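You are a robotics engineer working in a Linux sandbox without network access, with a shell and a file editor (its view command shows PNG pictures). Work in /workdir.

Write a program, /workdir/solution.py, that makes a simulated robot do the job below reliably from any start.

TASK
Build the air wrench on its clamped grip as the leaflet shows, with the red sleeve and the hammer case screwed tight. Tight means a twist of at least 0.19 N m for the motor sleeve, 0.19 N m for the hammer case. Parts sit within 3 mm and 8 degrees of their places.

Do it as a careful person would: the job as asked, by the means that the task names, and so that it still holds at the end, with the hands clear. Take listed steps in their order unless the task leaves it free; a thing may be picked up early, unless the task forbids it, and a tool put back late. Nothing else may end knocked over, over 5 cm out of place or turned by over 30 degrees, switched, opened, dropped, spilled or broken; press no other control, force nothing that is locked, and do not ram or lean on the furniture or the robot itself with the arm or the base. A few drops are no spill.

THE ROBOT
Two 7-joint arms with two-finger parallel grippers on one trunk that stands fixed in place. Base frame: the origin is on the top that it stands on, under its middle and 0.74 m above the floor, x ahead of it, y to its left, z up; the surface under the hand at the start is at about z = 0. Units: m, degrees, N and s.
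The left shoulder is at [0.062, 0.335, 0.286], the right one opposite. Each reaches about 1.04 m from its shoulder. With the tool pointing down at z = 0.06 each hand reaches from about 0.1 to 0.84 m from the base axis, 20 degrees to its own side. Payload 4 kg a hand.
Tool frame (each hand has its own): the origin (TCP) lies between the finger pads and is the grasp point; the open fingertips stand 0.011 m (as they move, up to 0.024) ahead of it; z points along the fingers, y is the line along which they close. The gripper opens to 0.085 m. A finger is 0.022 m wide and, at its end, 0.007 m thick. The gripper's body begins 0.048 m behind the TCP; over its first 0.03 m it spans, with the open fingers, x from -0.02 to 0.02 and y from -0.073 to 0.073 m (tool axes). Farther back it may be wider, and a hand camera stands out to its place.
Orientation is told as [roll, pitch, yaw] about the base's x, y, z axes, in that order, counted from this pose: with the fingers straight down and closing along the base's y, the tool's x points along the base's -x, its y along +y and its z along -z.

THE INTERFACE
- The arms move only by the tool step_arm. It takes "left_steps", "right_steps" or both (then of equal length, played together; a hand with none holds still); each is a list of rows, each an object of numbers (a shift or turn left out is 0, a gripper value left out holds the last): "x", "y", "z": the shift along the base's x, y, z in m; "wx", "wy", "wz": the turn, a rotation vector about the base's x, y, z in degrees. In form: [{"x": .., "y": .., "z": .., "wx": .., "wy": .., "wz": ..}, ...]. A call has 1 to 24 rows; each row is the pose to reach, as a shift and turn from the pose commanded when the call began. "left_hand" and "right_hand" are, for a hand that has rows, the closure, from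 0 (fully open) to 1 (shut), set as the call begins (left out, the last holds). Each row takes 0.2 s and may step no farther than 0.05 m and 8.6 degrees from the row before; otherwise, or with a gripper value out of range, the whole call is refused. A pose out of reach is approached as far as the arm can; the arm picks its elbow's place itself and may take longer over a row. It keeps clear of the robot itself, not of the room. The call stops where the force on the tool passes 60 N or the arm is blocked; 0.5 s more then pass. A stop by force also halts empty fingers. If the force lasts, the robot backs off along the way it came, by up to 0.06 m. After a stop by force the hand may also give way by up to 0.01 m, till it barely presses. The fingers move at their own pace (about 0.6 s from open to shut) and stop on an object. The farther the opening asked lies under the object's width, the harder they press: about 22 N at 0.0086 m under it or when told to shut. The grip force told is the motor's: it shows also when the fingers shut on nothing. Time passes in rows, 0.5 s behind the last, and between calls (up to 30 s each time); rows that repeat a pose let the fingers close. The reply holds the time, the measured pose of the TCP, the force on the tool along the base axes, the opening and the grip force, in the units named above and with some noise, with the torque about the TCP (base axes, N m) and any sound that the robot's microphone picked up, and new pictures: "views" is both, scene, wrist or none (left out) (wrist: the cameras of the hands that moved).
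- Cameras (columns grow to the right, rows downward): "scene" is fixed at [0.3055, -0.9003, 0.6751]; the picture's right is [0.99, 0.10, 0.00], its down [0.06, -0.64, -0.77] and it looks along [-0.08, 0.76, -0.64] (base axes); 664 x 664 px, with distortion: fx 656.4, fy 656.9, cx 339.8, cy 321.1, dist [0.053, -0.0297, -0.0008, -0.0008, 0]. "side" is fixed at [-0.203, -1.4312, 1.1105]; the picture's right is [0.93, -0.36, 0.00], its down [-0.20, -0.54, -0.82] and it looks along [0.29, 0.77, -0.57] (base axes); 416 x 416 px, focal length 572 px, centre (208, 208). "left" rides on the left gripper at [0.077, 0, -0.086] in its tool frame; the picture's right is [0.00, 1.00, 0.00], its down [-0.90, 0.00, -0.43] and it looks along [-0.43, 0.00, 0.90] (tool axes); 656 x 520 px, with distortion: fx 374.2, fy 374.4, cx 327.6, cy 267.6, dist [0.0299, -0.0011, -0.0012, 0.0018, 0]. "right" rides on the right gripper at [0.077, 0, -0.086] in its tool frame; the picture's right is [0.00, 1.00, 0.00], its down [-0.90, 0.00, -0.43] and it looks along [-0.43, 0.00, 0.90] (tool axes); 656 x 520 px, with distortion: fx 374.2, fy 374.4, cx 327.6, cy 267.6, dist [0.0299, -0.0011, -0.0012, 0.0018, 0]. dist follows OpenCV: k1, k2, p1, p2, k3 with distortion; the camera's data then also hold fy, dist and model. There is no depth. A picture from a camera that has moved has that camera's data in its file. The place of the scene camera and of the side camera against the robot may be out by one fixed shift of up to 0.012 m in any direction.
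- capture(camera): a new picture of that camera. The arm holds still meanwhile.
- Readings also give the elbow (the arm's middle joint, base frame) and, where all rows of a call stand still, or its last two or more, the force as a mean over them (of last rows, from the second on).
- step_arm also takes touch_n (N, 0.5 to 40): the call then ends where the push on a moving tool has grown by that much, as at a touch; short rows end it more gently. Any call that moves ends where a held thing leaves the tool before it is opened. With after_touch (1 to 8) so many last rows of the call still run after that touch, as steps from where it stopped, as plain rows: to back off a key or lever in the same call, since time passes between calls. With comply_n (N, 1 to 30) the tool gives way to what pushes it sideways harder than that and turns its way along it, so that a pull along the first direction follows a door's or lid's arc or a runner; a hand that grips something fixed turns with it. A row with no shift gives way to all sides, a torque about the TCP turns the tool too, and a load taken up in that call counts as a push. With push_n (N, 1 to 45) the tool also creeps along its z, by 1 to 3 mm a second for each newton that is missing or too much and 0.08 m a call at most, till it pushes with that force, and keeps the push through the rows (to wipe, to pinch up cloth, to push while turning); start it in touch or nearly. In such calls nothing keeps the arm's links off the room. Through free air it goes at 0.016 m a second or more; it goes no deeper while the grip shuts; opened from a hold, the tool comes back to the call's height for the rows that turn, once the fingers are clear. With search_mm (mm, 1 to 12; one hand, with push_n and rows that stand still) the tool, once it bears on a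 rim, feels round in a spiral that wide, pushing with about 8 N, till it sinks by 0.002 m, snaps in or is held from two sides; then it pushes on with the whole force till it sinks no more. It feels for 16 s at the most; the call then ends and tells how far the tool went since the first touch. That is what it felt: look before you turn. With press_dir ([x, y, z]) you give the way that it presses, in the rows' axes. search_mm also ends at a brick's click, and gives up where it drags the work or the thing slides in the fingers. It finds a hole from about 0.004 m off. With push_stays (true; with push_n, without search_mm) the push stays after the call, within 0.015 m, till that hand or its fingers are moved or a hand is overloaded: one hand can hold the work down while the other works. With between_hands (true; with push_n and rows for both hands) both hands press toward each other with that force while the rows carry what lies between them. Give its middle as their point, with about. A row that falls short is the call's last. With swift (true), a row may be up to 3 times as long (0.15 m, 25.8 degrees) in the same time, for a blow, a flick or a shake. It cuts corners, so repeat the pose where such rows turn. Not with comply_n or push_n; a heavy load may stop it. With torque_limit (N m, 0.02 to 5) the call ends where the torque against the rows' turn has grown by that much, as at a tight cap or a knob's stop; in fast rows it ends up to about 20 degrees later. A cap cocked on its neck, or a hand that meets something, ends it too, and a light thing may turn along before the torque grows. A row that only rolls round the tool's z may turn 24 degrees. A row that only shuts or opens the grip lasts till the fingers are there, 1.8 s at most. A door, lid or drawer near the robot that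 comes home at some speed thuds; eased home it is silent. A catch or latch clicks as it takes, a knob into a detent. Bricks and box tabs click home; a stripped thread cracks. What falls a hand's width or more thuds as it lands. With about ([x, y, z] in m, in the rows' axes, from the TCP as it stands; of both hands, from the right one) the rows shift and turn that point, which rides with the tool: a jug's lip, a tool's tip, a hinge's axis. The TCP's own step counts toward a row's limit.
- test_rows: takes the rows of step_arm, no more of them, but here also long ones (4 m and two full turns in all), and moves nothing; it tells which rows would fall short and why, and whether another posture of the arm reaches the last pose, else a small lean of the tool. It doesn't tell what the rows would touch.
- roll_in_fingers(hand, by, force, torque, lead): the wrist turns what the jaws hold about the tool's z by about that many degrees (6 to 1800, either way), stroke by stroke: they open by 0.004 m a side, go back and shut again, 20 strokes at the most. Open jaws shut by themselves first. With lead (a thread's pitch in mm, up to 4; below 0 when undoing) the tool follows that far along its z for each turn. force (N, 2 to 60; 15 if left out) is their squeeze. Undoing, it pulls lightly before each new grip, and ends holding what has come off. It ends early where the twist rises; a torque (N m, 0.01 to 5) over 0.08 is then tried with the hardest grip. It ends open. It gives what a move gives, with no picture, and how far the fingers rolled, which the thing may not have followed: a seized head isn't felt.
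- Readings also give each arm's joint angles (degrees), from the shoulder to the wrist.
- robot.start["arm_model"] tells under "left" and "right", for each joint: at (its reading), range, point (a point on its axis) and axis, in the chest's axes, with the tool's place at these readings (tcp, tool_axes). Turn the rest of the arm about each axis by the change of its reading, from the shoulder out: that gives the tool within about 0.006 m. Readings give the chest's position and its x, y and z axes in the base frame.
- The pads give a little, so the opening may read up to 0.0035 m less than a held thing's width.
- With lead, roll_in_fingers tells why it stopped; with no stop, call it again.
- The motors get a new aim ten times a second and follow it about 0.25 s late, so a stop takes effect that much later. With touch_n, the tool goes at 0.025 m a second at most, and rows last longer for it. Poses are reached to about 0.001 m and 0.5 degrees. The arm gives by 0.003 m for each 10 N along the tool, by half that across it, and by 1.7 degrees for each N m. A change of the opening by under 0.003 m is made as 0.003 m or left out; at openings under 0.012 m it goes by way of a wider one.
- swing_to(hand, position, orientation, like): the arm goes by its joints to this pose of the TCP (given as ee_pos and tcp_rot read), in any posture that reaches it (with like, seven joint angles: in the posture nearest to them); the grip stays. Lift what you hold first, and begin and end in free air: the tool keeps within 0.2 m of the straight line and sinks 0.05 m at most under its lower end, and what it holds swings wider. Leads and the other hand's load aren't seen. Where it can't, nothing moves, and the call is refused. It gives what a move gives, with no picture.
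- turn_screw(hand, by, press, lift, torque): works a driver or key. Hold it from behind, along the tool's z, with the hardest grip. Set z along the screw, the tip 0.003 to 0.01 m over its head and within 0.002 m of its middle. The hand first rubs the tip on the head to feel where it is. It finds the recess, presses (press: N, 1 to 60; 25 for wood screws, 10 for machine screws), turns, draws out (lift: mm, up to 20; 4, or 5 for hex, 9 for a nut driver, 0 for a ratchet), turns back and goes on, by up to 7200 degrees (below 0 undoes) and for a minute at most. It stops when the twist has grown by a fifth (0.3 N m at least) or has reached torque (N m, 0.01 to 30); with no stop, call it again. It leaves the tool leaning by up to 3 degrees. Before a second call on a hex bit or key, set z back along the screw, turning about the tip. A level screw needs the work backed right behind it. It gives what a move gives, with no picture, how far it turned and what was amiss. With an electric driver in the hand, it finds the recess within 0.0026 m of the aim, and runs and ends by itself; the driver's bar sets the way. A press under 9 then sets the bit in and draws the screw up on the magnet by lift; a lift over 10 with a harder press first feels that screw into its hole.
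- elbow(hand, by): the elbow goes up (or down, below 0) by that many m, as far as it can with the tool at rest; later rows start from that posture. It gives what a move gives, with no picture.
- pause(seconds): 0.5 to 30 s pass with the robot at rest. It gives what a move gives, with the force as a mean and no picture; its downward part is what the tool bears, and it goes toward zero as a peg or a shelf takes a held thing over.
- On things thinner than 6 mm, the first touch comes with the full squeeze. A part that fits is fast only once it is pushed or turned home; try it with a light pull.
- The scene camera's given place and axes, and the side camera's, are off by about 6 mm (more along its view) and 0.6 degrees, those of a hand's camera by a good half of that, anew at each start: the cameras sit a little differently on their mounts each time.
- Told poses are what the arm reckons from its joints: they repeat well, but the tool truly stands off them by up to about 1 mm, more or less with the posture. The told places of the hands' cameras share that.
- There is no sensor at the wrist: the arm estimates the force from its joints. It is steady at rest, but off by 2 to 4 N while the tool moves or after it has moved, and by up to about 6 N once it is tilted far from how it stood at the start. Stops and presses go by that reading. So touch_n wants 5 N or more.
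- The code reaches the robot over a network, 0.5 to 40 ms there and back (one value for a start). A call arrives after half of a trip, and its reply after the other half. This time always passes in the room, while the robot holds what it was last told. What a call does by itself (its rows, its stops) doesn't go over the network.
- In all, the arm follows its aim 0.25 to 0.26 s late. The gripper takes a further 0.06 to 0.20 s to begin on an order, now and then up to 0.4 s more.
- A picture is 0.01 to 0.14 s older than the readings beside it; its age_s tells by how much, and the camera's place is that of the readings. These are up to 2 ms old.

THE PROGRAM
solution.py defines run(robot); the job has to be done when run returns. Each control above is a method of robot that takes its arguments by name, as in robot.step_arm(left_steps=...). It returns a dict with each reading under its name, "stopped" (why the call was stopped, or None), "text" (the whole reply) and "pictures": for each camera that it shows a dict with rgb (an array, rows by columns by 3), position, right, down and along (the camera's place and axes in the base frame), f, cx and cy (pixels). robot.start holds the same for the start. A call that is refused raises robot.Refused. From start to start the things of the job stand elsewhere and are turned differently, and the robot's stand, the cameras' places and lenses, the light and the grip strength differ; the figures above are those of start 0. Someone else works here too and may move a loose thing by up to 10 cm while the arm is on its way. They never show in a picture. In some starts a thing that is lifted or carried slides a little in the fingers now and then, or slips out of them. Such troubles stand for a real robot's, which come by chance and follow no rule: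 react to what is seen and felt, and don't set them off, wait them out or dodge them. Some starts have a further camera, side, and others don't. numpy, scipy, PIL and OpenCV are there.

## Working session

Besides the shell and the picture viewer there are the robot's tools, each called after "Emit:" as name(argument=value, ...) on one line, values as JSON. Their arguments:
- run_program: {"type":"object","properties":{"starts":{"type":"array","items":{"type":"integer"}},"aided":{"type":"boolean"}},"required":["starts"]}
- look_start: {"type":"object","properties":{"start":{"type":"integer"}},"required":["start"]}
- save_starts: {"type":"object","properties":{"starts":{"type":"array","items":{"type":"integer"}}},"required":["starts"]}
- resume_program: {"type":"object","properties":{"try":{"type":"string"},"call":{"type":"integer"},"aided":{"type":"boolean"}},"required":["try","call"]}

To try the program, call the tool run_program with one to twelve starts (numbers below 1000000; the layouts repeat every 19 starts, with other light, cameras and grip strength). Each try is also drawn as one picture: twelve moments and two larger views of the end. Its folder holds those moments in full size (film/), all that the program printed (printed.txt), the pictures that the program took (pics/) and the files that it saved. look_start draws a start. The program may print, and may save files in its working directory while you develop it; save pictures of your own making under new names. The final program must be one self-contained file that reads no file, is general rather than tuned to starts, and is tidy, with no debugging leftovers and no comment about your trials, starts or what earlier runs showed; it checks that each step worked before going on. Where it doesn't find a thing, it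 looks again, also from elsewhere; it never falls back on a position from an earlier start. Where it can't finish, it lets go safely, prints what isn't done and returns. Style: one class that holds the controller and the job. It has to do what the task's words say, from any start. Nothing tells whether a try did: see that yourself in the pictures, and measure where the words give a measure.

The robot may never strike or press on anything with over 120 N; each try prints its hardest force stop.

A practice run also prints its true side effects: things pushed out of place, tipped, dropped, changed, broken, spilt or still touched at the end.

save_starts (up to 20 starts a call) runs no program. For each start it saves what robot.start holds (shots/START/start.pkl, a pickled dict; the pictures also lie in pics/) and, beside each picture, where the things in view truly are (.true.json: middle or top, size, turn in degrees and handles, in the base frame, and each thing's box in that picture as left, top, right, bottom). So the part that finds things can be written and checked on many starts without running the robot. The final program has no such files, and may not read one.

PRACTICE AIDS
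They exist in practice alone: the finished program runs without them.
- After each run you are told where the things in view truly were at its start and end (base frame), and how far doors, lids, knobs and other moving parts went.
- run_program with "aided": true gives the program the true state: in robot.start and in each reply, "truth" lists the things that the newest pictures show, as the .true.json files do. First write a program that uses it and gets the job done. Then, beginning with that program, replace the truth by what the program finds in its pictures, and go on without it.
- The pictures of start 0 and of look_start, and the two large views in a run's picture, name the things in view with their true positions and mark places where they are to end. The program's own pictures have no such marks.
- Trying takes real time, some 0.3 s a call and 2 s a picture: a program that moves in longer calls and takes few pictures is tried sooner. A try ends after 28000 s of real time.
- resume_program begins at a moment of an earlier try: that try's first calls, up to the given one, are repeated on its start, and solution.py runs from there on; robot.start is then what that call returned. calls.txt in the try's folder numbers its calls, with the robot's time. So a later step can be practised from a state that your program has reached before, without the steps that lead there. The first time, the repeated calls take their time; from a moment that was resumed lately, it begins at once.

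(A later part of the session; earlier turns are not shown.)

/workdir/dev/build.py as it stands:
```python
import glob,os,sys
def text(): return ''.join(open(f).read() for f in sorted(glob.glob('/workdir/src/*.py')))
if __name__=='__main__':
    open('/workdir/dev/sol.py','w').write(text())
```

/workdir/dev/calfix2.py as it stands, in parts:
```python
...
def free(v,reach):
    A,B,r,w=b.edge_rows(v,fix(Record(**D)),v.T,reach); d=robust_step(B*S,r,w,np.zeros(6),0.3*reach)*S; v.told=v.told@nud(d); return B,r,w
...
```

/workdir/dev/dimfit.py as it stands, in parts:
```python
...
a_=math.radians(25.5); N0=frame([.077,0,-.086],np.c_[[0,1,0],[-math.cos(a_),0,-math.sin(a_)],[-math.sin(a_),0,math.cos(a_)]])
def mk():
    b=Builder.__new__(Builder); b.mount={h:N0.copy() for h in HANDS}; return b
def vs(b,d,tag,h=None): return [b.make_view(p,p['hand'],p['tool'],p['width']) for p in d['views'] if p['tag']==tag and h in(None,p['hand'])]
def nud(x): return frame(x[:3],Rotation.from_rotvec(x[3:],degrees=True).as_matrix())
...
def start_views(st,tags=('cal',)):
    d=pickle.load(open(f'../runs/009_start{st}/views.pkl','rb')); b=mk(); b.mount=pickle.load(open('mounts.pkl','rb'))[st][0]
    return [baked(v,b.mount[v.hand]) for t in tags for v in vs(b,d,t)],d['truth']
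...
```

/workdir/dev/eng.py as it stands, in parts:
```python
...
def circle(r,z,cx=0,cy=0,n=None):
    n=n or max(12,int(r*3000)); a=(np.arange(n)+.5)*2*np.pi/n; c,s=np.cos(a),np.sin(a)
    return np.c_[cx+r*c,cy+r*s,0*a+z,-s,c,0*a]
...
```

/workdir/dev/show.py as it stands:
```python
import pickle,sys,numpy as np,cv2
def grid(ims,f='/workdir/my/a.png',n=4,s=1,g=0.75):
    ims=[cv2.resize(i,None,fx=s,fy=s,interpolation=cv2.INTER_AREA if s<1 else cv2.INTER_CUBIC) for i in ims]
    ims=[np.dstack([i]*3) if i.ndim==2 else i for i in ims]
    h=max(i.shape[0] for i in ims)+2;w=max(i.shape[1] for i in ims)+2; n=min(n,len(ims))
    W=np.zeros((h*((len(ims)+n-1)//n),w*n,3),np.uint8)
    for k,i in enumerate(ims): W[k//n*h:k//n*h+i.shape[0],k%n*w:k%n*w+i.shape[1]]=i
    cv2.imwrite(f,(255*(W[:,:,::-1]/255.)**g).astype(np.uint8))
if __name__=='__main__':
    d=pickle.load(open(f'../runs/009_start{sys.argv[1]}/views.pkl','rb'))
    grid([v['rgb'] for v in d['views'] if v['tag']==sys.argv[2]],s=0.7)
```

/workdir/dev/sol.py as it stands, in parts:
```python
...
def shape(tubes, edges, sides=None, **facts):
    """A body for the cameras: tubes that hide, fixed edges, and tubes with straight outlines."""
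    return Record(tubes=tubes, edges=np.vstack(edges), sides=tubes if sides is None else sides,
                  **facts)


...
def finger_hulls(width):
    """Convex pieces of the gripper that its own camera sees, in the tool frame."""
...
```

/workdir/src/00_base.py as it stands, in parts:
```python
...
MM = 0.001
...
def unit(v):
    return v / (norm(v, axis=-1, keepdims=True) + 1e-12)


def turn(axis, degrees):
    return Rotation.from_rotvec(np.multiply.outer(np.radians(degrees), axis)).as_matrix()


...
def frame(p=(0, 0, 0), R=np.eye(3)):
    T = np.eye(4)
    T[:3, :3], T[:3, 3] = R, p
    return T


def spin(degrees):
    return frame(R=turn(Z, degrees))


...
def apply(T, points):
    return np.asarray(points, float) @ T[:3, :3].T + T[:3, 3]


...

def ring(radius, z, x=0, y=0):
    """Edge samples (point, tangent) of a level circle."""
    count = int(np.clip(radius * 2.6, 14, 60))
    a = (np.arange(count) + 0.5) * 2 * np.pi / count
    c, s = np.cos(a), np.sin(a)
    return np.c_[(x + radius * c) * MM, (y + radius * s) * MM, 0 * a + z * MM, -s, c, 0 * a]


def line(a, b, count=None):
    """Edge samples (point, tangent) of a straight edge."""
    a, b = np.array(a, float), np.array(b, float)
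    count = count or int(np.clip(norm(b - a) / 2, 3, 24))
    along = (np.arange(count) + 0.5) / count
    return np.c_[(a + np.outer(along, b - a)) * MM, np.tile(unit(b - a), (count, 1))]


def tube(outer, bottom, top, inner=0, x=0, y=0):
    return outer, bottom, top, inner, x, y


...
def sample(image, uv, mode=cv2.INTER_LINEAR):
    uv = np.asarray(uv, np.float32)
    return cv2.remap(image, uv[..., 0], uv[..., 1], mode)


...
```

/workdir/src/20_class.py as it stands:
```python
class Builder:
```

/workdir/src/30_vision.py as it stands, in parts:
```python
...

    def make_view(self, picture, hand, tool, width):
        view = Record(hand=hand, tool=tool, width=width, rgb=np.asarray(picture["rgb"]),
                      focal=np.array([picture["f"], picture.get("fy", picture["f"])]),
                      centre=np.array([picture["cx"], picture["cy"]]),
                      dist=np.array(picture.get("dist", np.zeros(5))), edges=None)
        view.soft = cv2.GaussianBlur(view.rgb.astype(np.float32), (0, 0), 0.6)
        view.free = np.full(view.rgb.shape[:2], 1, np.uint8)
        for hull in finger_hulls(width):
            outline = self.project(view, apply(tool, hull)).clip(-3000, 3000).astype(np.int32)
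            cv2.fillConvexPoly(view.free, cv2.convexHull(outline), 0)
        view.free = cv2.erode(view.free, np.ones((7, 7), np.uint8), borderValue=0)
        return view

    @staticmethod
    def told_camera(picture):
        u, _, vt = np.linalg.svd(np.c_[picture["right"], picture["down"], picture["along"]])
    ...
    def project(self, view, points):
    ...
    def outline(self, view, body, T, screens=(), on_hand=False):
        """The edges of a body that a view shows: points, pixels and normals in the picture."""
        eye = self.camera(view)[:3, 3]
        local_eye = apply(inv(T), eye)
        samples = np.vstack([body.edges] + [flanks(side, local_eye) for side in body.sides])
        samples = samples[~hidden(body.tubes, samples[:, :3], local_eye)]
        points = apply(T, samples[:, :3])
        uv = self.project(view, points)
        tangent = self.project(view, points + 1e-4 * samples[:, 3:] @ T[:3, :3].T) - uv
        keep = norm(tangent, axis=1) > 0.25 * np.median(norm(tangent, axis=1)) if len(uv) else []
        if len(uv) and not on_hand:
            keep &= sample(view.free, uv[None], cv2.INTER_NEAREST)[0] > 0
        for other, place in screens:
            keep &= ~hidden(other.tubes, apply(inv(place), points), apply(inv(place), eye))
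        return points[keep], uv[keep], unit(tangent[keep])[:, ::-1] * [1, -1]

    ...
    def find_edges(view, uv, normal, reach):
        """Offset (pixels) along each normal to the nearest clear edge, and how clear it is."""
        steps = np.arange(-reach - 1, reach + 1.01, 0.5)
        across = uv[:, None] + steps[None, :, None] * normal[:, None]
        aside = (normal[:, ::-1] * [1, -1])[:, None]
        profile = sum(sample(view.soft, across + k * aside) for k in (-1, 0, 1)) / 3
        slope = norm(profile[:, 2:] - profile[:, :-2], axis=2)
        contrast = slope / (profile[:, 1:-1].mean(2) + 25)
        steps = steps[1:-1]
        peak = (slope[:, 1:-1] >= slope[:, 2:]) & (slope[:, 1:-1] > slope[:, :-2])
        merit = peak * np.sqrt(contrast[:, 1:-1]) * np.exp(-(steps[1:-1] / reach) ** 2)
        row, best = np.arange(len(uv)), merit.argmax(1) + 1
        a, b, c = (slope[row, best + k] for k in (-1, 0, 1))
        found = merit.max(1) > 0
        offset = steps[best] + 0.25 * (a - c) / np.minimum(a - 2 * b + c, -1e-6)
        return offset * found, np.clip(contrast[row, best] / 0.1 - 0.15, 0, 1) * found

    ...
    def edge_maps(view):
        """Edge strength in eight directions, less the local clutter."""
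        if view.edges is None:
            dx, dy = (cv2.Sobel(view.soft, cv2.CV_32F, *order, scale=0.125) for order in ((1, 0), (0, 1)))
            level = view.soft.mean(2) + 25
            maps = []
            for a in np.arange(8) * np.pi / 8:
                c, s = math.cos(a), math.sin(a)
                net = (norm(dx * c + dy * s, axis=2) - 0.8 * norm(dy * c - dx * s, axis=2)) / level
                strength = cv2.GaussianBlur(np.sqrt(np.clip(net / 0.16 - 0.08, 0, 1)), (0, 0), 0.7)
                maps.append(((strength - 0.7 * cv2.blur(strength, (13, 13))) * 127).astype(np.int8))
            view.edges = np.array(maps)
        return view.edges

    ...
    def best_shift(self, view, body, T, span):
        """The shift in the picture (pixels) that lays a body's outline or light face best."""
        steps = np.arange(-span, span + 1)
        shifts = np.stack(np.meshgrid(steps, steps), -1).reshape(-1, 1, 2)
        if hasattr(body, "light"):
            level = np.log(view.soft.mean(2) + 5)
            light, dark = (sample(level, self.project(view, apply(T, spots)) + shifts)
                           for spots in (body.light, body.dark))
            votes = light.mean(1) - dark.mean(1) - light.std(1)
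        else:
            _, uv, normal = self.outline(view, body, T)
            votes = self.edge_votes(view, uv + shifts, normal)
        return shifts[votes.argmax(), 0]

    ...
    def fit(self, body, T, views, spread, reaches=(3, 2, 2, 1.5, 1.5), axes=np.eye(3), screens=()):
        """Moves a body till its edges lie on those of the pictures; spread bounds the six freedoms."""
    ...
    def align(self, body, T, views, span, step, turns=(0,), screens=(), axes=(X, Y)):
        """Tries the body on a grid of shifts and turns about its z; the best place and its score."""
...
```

```bash
cd /workdir/dev; cat > ../src/12_kinds.py <<'E'
def notches(z):
    edges = []
    for side in (-1, 1):
        edges += [line((22.3 * side, y, z), (25.3 * side, y, z), 5) for y in (-2.35, 2.35)]
        edges.append(line((21.6 * side, -1.8, z), (21.6 * side, 1.8, z), 5))
    return edges


def slots(z):
    pair = np.vstack([line((9, y, z), (18, y, z), 6) for y in (-2.2, 2.2)])
    return [np.c_[pair[:, :3] @ R.T, pair[:, 3:] @ R.T] for R in turn(Z, np.arange(0, 360, 60))]


def block(x, y, bottom, top):
    """The twelve edges of a box, given by its least and greatest x and y."""
    edges = [line((a, b, bottom), (a, b, top)) for a in x for b in y]
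    for z in (bottom, top):
        edges += [line((x[0], b, z), (x[1], b, z), 6) for b in y]
        edges += [line((a, y[0], z), (a, y[1], z), 4) for a in x]
    return edges


def rest(way, material, level, outer, inner=0, height=0.0, middle=0.0, dip=0.0):
    """A way to lie on the bench, and the coloured patch (at a level, in mm) that gives it away.

    height lifts the point of the part's axis that lies at middle; dip tips a lying part's top down.
    """
    R = turn(Y, {"up": 0, "side": 90 + dip, "down": 180}[way]) @ turn(Z, 90 * (way == "side"))
    return Record(way=way, material=material, level=level, outer=outer, inner=inner,
                  T=frame([0, 0, height * MM], R) @ frame([0, 0, -middle * MM]))


def kind(name, tubes, edges, rests, sides=None, period=0, count=1, usual=1):
    """A sort of part. Its frame has z along its axis, from the end that goes in first."""
    return shape(tubes, edges, sides, name=name, rests=rests, period=period, count=count, usual=usual,
                 height=max(t[2] for t in tubes) * MM,
                 radius=max(t[0] + math.hypot(t[4], t[5]) for t in tubes) * MM)


def plate(name, material, pocket_up):
    flat, hollow = (0, 12) if pocket_up else (12, 0)
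    floor = 6 if pocket_up else 6.01
    tubes = [tube(25.9, *sorted((flat, floor)), 6.5), tube(25.9, *sorted((floor, hollow)), 14.4)]
    edges = [ring(25.8, 11.9), ring(25.8, 0.1), ring(7.25, flat), ring(15.3, hollow), ring(6.4, floor)]
    return kind(name, tubes, edges + notches(12) + notches(0),
                [rest("up", material, 12, 25, 16), rest("down", material, 12, 25, 16, 12),
                 rest("side", material, 45, 6, 0, 26, 6)], period=180)


BEARING = kind(
    "bearing", [tube(13.9, 0, 10, 6.2)],
    [ring(r, z) for z in (0, 10) for r in (11.78, 8.16)]
    + [ring(r, z) for z in (0.5, 9.5) for r in (13.75, 6.5)],
    [rest("up", "red", 10, 12, 8), rest("side", "grey", 24, 5, 0, 14, 5)], count=2)
BRONZE, ALLOY = plate("bronze plate", "brass", False), plate("alloy plate", "grey", True)
ROTOR = kind(
    "rotor", [tube(5.9, 0.5, 12.5), tube(18.9, 12.5, 52.3), tube(5.9, 52.3, 82)],
    [ring(18.9, 12.8), ring(18.9, 52.3), ring(4.7, 82.3), ring(5, 0)] + slots(52.3) + slots(12.5),
    [rest("up", "grey", 52, 18), rest("side", "grey", 25, 15, 0, 19, 32)], period=60)
CYLINDER = kind(
    "cylinder", [tube(25.9, 0, 40, 20.5)],
    [ring(25.85, z) for z in (0.1, 39.9)] + [ring(1, z, oval=(20.3, 22)) for z in (0, 40)]
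    + notches(40) + notches(0),
    [rest("up", "grey", 40, 26, 21), rest("side", "grey", 32, 18, 0, 26, 20)], period=180)
VANE = kind(
    "vane", [tube(1.6, 0, 40, 0, x) for x in (-4, -2, 0, 2, 4)], block((-5.5, 5.5), (-1.5, 1.5), 0, 40),
    [rest("up", "brown", 40, 3, 0, 3), rest("side", "brown", 3, 5, 0, 1.5, 20)], [], period=180, count=6)
SLEEVE = kind(
    "sleeve", [tube(30, 0, 82, 27)], [ring(r, z) for z in (0, 82) for r in (29.95, 27.4)],
    [rest("side", "red", 32, 28, 0, 30, 41), rest("up", "red", 82, 30, 26)], usual=2)
CAGE = kind(
    "cage", [tube(21.95, 0, 22, 6), tube(21.95, 22, 43.6, 9.45)],
    [ring(21.9, 43.5), ring(21.9, 0.3), ring(9.45, 43.6), ring(5.9, 22), ring(6.5, 0)]
    + [ring(4.42, 43.6, x) for x in (-15.55, 15.55)],
    [rest("up", "grey", 44, 21, 10), rest("down", "grey", 44, 21, 8, 44),
     rest("side", "grey", 28, 18, 0, 22, 22)], period=180)
PIN = kind(
    "pin", [tube(3.9, 0.5, 28.6)], [ring(3.25, 29.3), ring(3.9, 0.6)],
    [rest("up", "grey", 29, 3.2), rest("side", "grey", 6, 3.2, 0, 4, 14.5)], count=2)
BUSH = kind(
    "bush", [tube(8.8, 0, 12, 4.5)], [ring(r, z) for z in (0.2, 11.8) for r in (8.72, 4.6)],
    [rest("up", "brass", 12, 8.5, 4.5), rest("side", "brass", 12, 6, 0, 9, 6)])
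SPRING = kind(
    "spring", [tube(8.3, 0.5, 18, 6.5)], [ring(r, z) for z in (0.5, 18) for r in (8.3, 6.5)],
    [rest("up", "grey", 17, 8, 5.5), rest("side", "grey", 10, 7, 0, 8.3, 9)])
ANVIL = kind(
    "anvil", [tube(3.8, 0, 27), tube(14, 27, 37), tube(10, 37, 65), tube(6.4, 65, 81.5),
              tube(5, 27, 37, 0, 15), tube(5, 27, 37, 0, -15)],
    [ring(3.8, 1), ring(14, 27), ring(14, 37), ring(10, 65)] + block((-6.35, 6.35), (-6.35, 6.35), 66, 81.5)
    + block((13, 20), (-4.8, 4.8), 27, 37) + block((-20, -13), (-4.8, 4.8), 27, 37),
    [rest("side", "grey", 16, 9, 0, 12.5, 45, 6.5)], [tube(3.8, 1, 27), tube(10, 37, 65)], period=180)
CASE = kind(
    "case", [tube(26.2, 0, 8, 23), tube(29.8, 8, 16, 23), tube(27.7, 16, 40, 23), tube(27.2, 40, 59, 23),
             tube(23, 59, 65, 11), tube(15.45, 65, 82, 11)],
    [ring(25.5, 0), ring(23, 0), ring(29.7, 8), ring(22, 65), ring(15.4, 81.5)],
    [rest("side", "grey", 32, 25, 0, 28.5, 35, 4), rest("up", "grey", 62, 26)], usual=2)
KINDS = (SLEEVE, BRONZE, CASE, ROTOR, CYLINDER, CAGE, ALLOY, ANVIL, BEARING, BUSH, VANE, SPRING, PIN)

# Materials by their colour against the bench: log(red / green), log(blue / green).
MATERIALS = {"bench": (0.0, 0.0), "grey": (0.19, 0.14), "blue": (0.02, 0.3), "brass": (0.42, -0.52),
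             "wood": (0.42, -0.25), "brown": (0.66, -0.22), "red": (0.7, 0.02), "wall": (0.42, 0.15)}

# The map of the bench.
CELL = 2 * MM
MAP_ORIGIN = np.array([-0.128, -0.8])
MAP_SHAPE = (480, 800)


E
python3 - <<'E'
s=open('../src/00_base.py').read()
old=s[s.index("def ring("):s.index("def line(")]
new='''def ring(radius, z, x=0, y=0, oval=(1, 1)):
    """Edge samples (point, tangent) of a level circle or oval."""
    rx, ry = radius * np.array(oval)
    count = int(np.clip(rx * 2.6, 14, 60))
    a = (np.arange(count) + 0.5) * 2 * np.pi / count
    c, s = np.cos(a), np.sin(a)
    return np.c_[(x + rx * c) * MM, (y + ry * s) * MM, 0 * a + z * MM, -s, c, 0 * a]


'''
open('../src/00_base.py','w').write(s.replace(old,new))
s=open('../src/30_vision.py').read()
old=s[s.index("    def make_view"):s.index("    @staticmethod\n    def told_camera")]
new='''    def make_view(self, picture, hand, tool, width, balls=()):
        """A picture with its lens, the hand's pose, and a mask of what the robot doesn't cover."""
        view = Record(hand=hand, tool=tool, width=width, edges=None, labels=None,
                      soft=cv2.GaussianBlur(np.ascontiguousarray(picture["rgb"]), (0, 0), 0.6),
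                      focal=np.array([picture["f"], picture.get("fy", picture["f"])]),
                      centre=np.array([picture["cx"], picture["cy"]]),
                      dist=np.array(picture.get("dist", np.zeros(5))))
        view.free = np.ones(view.soft.shape[:2], np.uint8)
        for hull in finger_hulls(width):
            self.blank(view, view.free, apply(tool, hull))
        view.free = cv2.erode(view.free, np.ones((7, 7), np.uint8), borderValue=0)
        view.clear = view.free.copy()
        around = unit(np.array([[x, y, z] for x in (-1, 0, 1) for y in (-1, 0, 1) for z in (-1, 0, 1)]))
        camera = self.camera(view)
        for ball in balls:
            if (ball[:3] - camera[:3, 3]) @ camera[:3, 2] > 2 * ball[3]:
                self.blank(view, view.clear, ball[:3] + 1.1 * ball[3] * around)
        return view

    def blank(self, view, mask, points):
        outline = self.project(view, points).clip(-3000, 3000).astype(np.int32)
        cv2.fillConvexPoly(mask, cv2.convexHull(outline), 0)

'''
s=s.replace(old,new)
s=s.replace("sum(sample(view.soft, across + k * aside) for","sum(sample(view.soft, across + k * aside).astype(np.float32) for")
s=s.replace("level = np.log(view.soft.mean(2) + 5)","level = np.log(view.soft.mean(2, dtype=np.float32) + 5)").replace("level = view.soft.mean(2) + 25","level = view.soft.mean(2, dtype=np.float32) + 25")
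s=s.replace("sample(view.free, uv[None], cv2.INTER_NEAREST)","sample(view.clear, uv[None], cv2.INTER_NEAREST)")
open('../src/30_vision.py','w').write(s)
E
cat > ../src/32_find.py <<'E'
    # ------------------------------------------------------- finding things

    @staticmethod
    def labels(view):
        """The material of each pixel, judged against the bench's own colour in this picture."""
        if view.labels is None:
            level = np.log(view.soft.astype(np.float32) + 4)
            colour = level[..., ::2] - level[..., 1:2]
            some = colour[::4, ::4][view.clear[::4, ::4] > 0]
            green = -some.sum(1)
            bench = np.median(some[green >= np.percentile(green, 75)], 0)
            for _ in range(5):
                distance = norm(some - bench, axis=1)
                bench = np.median(some[distance <= max(0.08, distance.min())], 0)
            red, blue = (colour - bench).transpose(2, 0, 1)
            view.labels = np.argmin([(red - a) ** 2 + (blue - b) ** 2 for a, b in MATERIALS.values()],
                                    0).astype(np.uint8)
        return view.labels

    def material(self, view, name):
        return (self.labels(view) == list(MATERIALS).index(name)).astype(np.uint8)

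    def from_above(self, view, images, z):
        """Pictures laid onto the map of the bench, as if all they show were at this height."""
        rows, columns = ((np.arange(n // 8) * 8 + 3.5) * CELL for n in MAP_SHAPE)
        grid = np.stack(np.broadcast_arrays(rows[:, None] + MAP_ORIGIN[0], columns + MAP_ORIGIN[1], z), -1)
        uv = cv2.resize(self.project(view, grid).clip(-2000, 2000).astype(np.float32), MAP_SHAPE[::-1])
        return [sample(image.astype(np.float32), uv) for image in images]

    def coverage(self, views, name, z):
        """On the map: the share of the views that show this material there, and how many views."""
        shown, seen = sum(np.array(self.from_above(view, [self.material(view, name) & view.clear, view.clear], z))
                          for view in views)
        return shown / (seen + 0.1), seen

    def patches(self, views, way, allowed, count):
        """Places where a part's coloured patch stands out, the likeliest first."""
        share, _ = self.coverage(views, way.material, way.level * MM)
        reach = math.ceil((way.outer + 7) * MM / CELL)
        radius = np.hypot(*np.mgrid[-reach:reach + 1, -reach:reach + 1]) * CELL / MM
        inside = (radius <= way.outer) & (radius >= way.inner)
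        outside = (radius > way.outer + 2) & (radius < way.outer + 7) | (radius < way.inner - 3)
        stencil = inside / inside.sum() - (0.35 if way.way == "side" else 0.8) * outside / outside.sum()
        merit = cv2.filter2D(share.astype(np.float32), -1, stencil) * allowed
        found = []
        while len(found) < count and merit.max() > 0.15:
            cell = np.unravel_index(merit.argmax(), merit.shape)
            found.append((MAP_ORIGIN + np.array(cell) * CELL, float(merit[cell])))
            cv2.circle(merit, (int(cell[1]), int(cell[0])), reach, 0, -1)
        return found

    def views_of(self, views, point):
        return [view for view in views
                if sample(view.clear, self.project(view, point)[None, None], cv2.INTER_NEAREST)[0, 0]]

    @staticmethod
    def screens_for(sort, way, T):
        """A vane that stands in its rack shows only its upper half."""
        if sort is VANE and way.way == "up":
            return [(Record(tubes=[tube(100, -10, 20)]), frame([*T[:2, 3], 0]))]
        return []

    def settle(self, sort, way, T, views, span, turns):
        """Fits a part that rests on the bench; its pose and how well its edges are met."""
        screens = self.screens_for(sort, way, T)
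        spot = T @ inv(way.T)
        body = Record(**{**vars(sort), "origin": way.T})
        best = (-1.0, T)
        for degrees in turns:
            trial, score = self.align(body, spot @ spin(degrees) @ way.T, views, span,
                                      max(span / 8, 0.5 * MM), screens=screens)
            best = max(best, (score, trial), key=lambda pair: pair[0])
        lying = way.way == "side"
        spread = [0.003, 0.003, 0, 0, 0, 5 if lying or sort.period else 0]
        T, _ = self.fit(sort, best[1], views, spread, screens=screens)
        return T, self.align(sort, T, views, 0, 1, screens=screens)[1]

    def candidates(self, sort, ways, views, allowed, count):
        found = []
        for way in ways:
            for xy, merit in self.patches(views, way, allowed, count):
                seeing = self.views_of(views, [*xy, way.level * MM])
                seeing = sorted(seeing, key=lambda view: norm(self.camera(view)[:3, 3] - [*xy, 0]))[:3]
                if not seeing:
                    continue
                T = frame([*xy, self.bench]) @ way.T
                if way.way == "side":
                    T, score = self.settle(sort, way, T, seeing, max(0.006, sort.height / 6), range(0, 360, 15))
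                    T, score = self.settle(sort, way, T, seeing, 0.004, range(-8, 9, 4))
                else:
                    T, score = self.settle(sort, way, T, seeing, 0.005,
                                           np.linspace(0, sort.period, 12 if sort.period else 1, endpoint=False))
                found.append(Record(sort=sort, way=way, T=T, score=score, merit=merit))
        return found

E
sed -i 's/^class Builder:/class Builder:\n    bench = -0.0006\n/' ../src/20_class.py; python3 build.py; python3 - <<'E'
s=open('dimfit.py').read()
s=s.replace("v.rgb","v.soft").replace("b.make_view(p,p['hand'],p['tool'],p['width'])","b.make_view(p,p['hand'],p['tool'],p['width'],BALLS)")
s=s.replace("def mk():","BALLS=np.array([[.06,y,z,.047] for y in(-.33,.33) for z in np.arange(.02,.34,.03)]+[[0,0,z,.045] for z in(.02,.05,.08)]+[[0,0,z,.025] for z in np.arange(.1,.4,.02)])\ndef mk():")
open('dimfit.py','w').write(s)
E
cat > dettest.py <<'E'
from dimfit import *
import time
NM={'sealed bearing':'bearing','bronze end plate':'bronze plate','alloy end plate':'alloy plate','vane rotor':'rotor','motor cylinder':'cylinder','hammer cage':'cage','cam bush':'bush','hammer pin':'pin','cam spring':'spring','drive anvil':'anvil','motor sleeve':'sleeve','vane':'vane'}
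if __name__=='__main__':
  for st in map(int,sys.argv[1:]):
    V,truth=start_views(st,('survey',)); b=mk(); t0=time.time(); print('--',st)
    for k in KINDS:
        C=b.candidates(k,k.rests[:k.usual],V,1,k.count+4); C.sort(key=lambda c:-c.score-c.merit*.3); o=''
        for c in C[:k.count+2]:
            p=apply(c.T,[0,0,k.height/2]); d=min([norm(p[:2]-t['centre'][:2]) for t in truth if NM[t['name']]==k.name]+[9])
            o+=' [%.2f %.2f %s]'%(c.score,c.merit,'ok%.1f'%(d*1e3) if d<.01 else '%.2f,%.2f%s'%(*p[:2],c.way.way[0]))
        print(k.name,o)
    print(time.time()-t0)
E
python3 dettest.py 3 5
```

```text
-- 3
sleeve  [0.21 0.73 0.31,-0.21s] [0.18 0.74 0.34,-0.22s] [0.23 0.43 0.33,-0.21s]
bronze plate  [0.58 0.62 ok1.0] [0.20 0.20 0.38,-0.59u] [0.18 0.20 0.42,-0.58u]
case  [0.25 0.78 0.26,-0.33s] [0.25 0.76 0.26,-0.33s] [0.21 0.70 0.48,0.36u]
rotor  [0.41 0.85 ok0.8] [0.13 0.54 0.14,-0.02u] [0.12 0.55 0.62,-0.68u]
cylinder  [0.31 0.66 ok0.5] [0.18 0.38 0.26,0.03u] [0.11 0.41 0.39,-0.68u]
cage  [0.56 0.87 ok0.6] [0.22 0.66 0.48,0.36u] [0.17 0.55 0.38,-0.09u]
alloy plate  [0.53 0.62 ok0.8] [0.16 0.50 0.39,-0.71u] [0.12 0.53 0.35,-0.71u]
anvil  [0.15 0.87 0.44,-0.61s] [0.17 0.76 0.51,0.19s] [0.12 0.76 0.40,-0.70s]
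bearing  [0.40 0.51 ok0.7] [0.43 0.42 ok0.3] [0.24 0.51 0.41,-0.58u] [0.10 0.38 0.37,-0.20u]
bush  [0.48 0.61 ok0.8] [0.39 0.78 0.48,-0.70u] [0.19 0.67 0.38,-0.62u]
vane  [0.33 0.76 ok2.2] [0.33 0.69 ok0.4] [0.32 0.70 ok1.6] [0.28 0.74 ok0.2] [0.28 0.69 ok0.8] [0.26 0.68 ok0.4] [0.28 0.42 0.42,-0.56u] [0.27 0.39 0.42,-0.52u]
spring  [0.37 0.79 0.46,0.06u] [0.23 0.79 0.43,-0.63u] [0.21 0.69 0.38,-0.59u]
pin  [0.44 0.93 ok0.8] [0.30 0.94 ok1.1] [0.25 0.81 0.41,-0.53u] [0.17 0.90 0.42,-0.58u]
4.520457029342651
-- 5
sleeve  [0.52 0.69 0.06,-0.18s] [0.52 0.58 0.06,-0.18s] [0.19 0.71 0.05,-0.19s]
bronze plate  [0.55 0.63 ok1.7] [0.18 0.23 0.38,-0.64u] [0.17 0.22 0.37,-0.59u]
case  [0.39 0.75 0.51,-0.30s] [0.22 0.77 0.51,-0.30s] [0.18 0.75 0.20,-0.04s]
rotor  [0.45 0.80 ok0.2] [0.14 0.53 0.56,-0.60u] [0.11 0.51 0.58,-0.69u]
cylinder  [0.43 0.71 ok0.9] [0.19 0.37 0.21,-0.02u] [0.14 0.38 0.51,-0.12u]
cage  [0.51 0.84 ok0.8] [0.15 0.54 0.37,-0.06u] [0.14 0.50 0.35,-0.72u]
alloy plate  [0.48 0.66 ok0.5] [0.15 0.56 0.34,-0.76u] [0.11 0.56 0.30,-0.75u]
anvil  [0.22 0.78 0.47,0.20s] [0.17 0.91 0.31,-0.61s] [0.20 0.78 -0.14,0.01s]
bearing  [0.41 0.61 ok1.9] [0.43 0.43 ok0.6] [0.17 0.38 0.08,-0.15u] [0.14 0.41 0.10,-0.17u]
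bush  [0.40 0.73 0.43,-0.75u] [0.21 0.69 0.33,-0.67u] [0.17 0.63 0.38,-0.62u]
vane  [0.41 0.63 ok1.1] [0.35 0.76 ok2.0] [0.36 0.71 ok2.2] [0.38 0.61 ok1.8] [0.37 0.62 ok1.4] [0.35 0.59 ok1.6] [0.18 0.53 0.33,-0.65u] [0.21 0.43 0.37,-0.61u]
spring  [0.37 0.76 0.15,-0.04u] [0.32 0.64 0.19,-0.31u] [0.22 0.83 0.31,-0.60u]
pin  [0.50 0.95 ok1.0] [0.44 0.94 ok0.3] [0.25 0.73 -0.05,0.36u] [0.17 0.86 0.37,-0.58u]
4.364957094192505
```

```bash
cd /workdir; ls; ls src dev; wc -l src/*.py
```

```text
dev
my
pics
runs
shots
solution.py
src
start0
dev:
__pycache__
build.py
cal12.pkl
cal8.pkl
calall.py
calfix.py
calfix2.py
calfix3.py
calfix4.py
calfix5.py
calfix6.py
calfix7.py
calpad.py
cam.py
core0.py
dettest.py
dimfit.py
eng.py
kin.py
mont.py
mounts.pkl
obs.pkl
partdims.py
partdims2.py
rb.py
rect.py
show.py
sol.py
survey0.py
t.py
t.txt
t2.py

src:
00_base.py
10_shapes.py
12_kinds.py
20_class.py
30_vision.py
32_find.py
  142 src/00_base.py
   54 src/10_shapes.py
  108 src/12_kinds.py
    3 src/20_class.py
  192 src/30_vision.py
   95 src/32_find.py
  594 total
```

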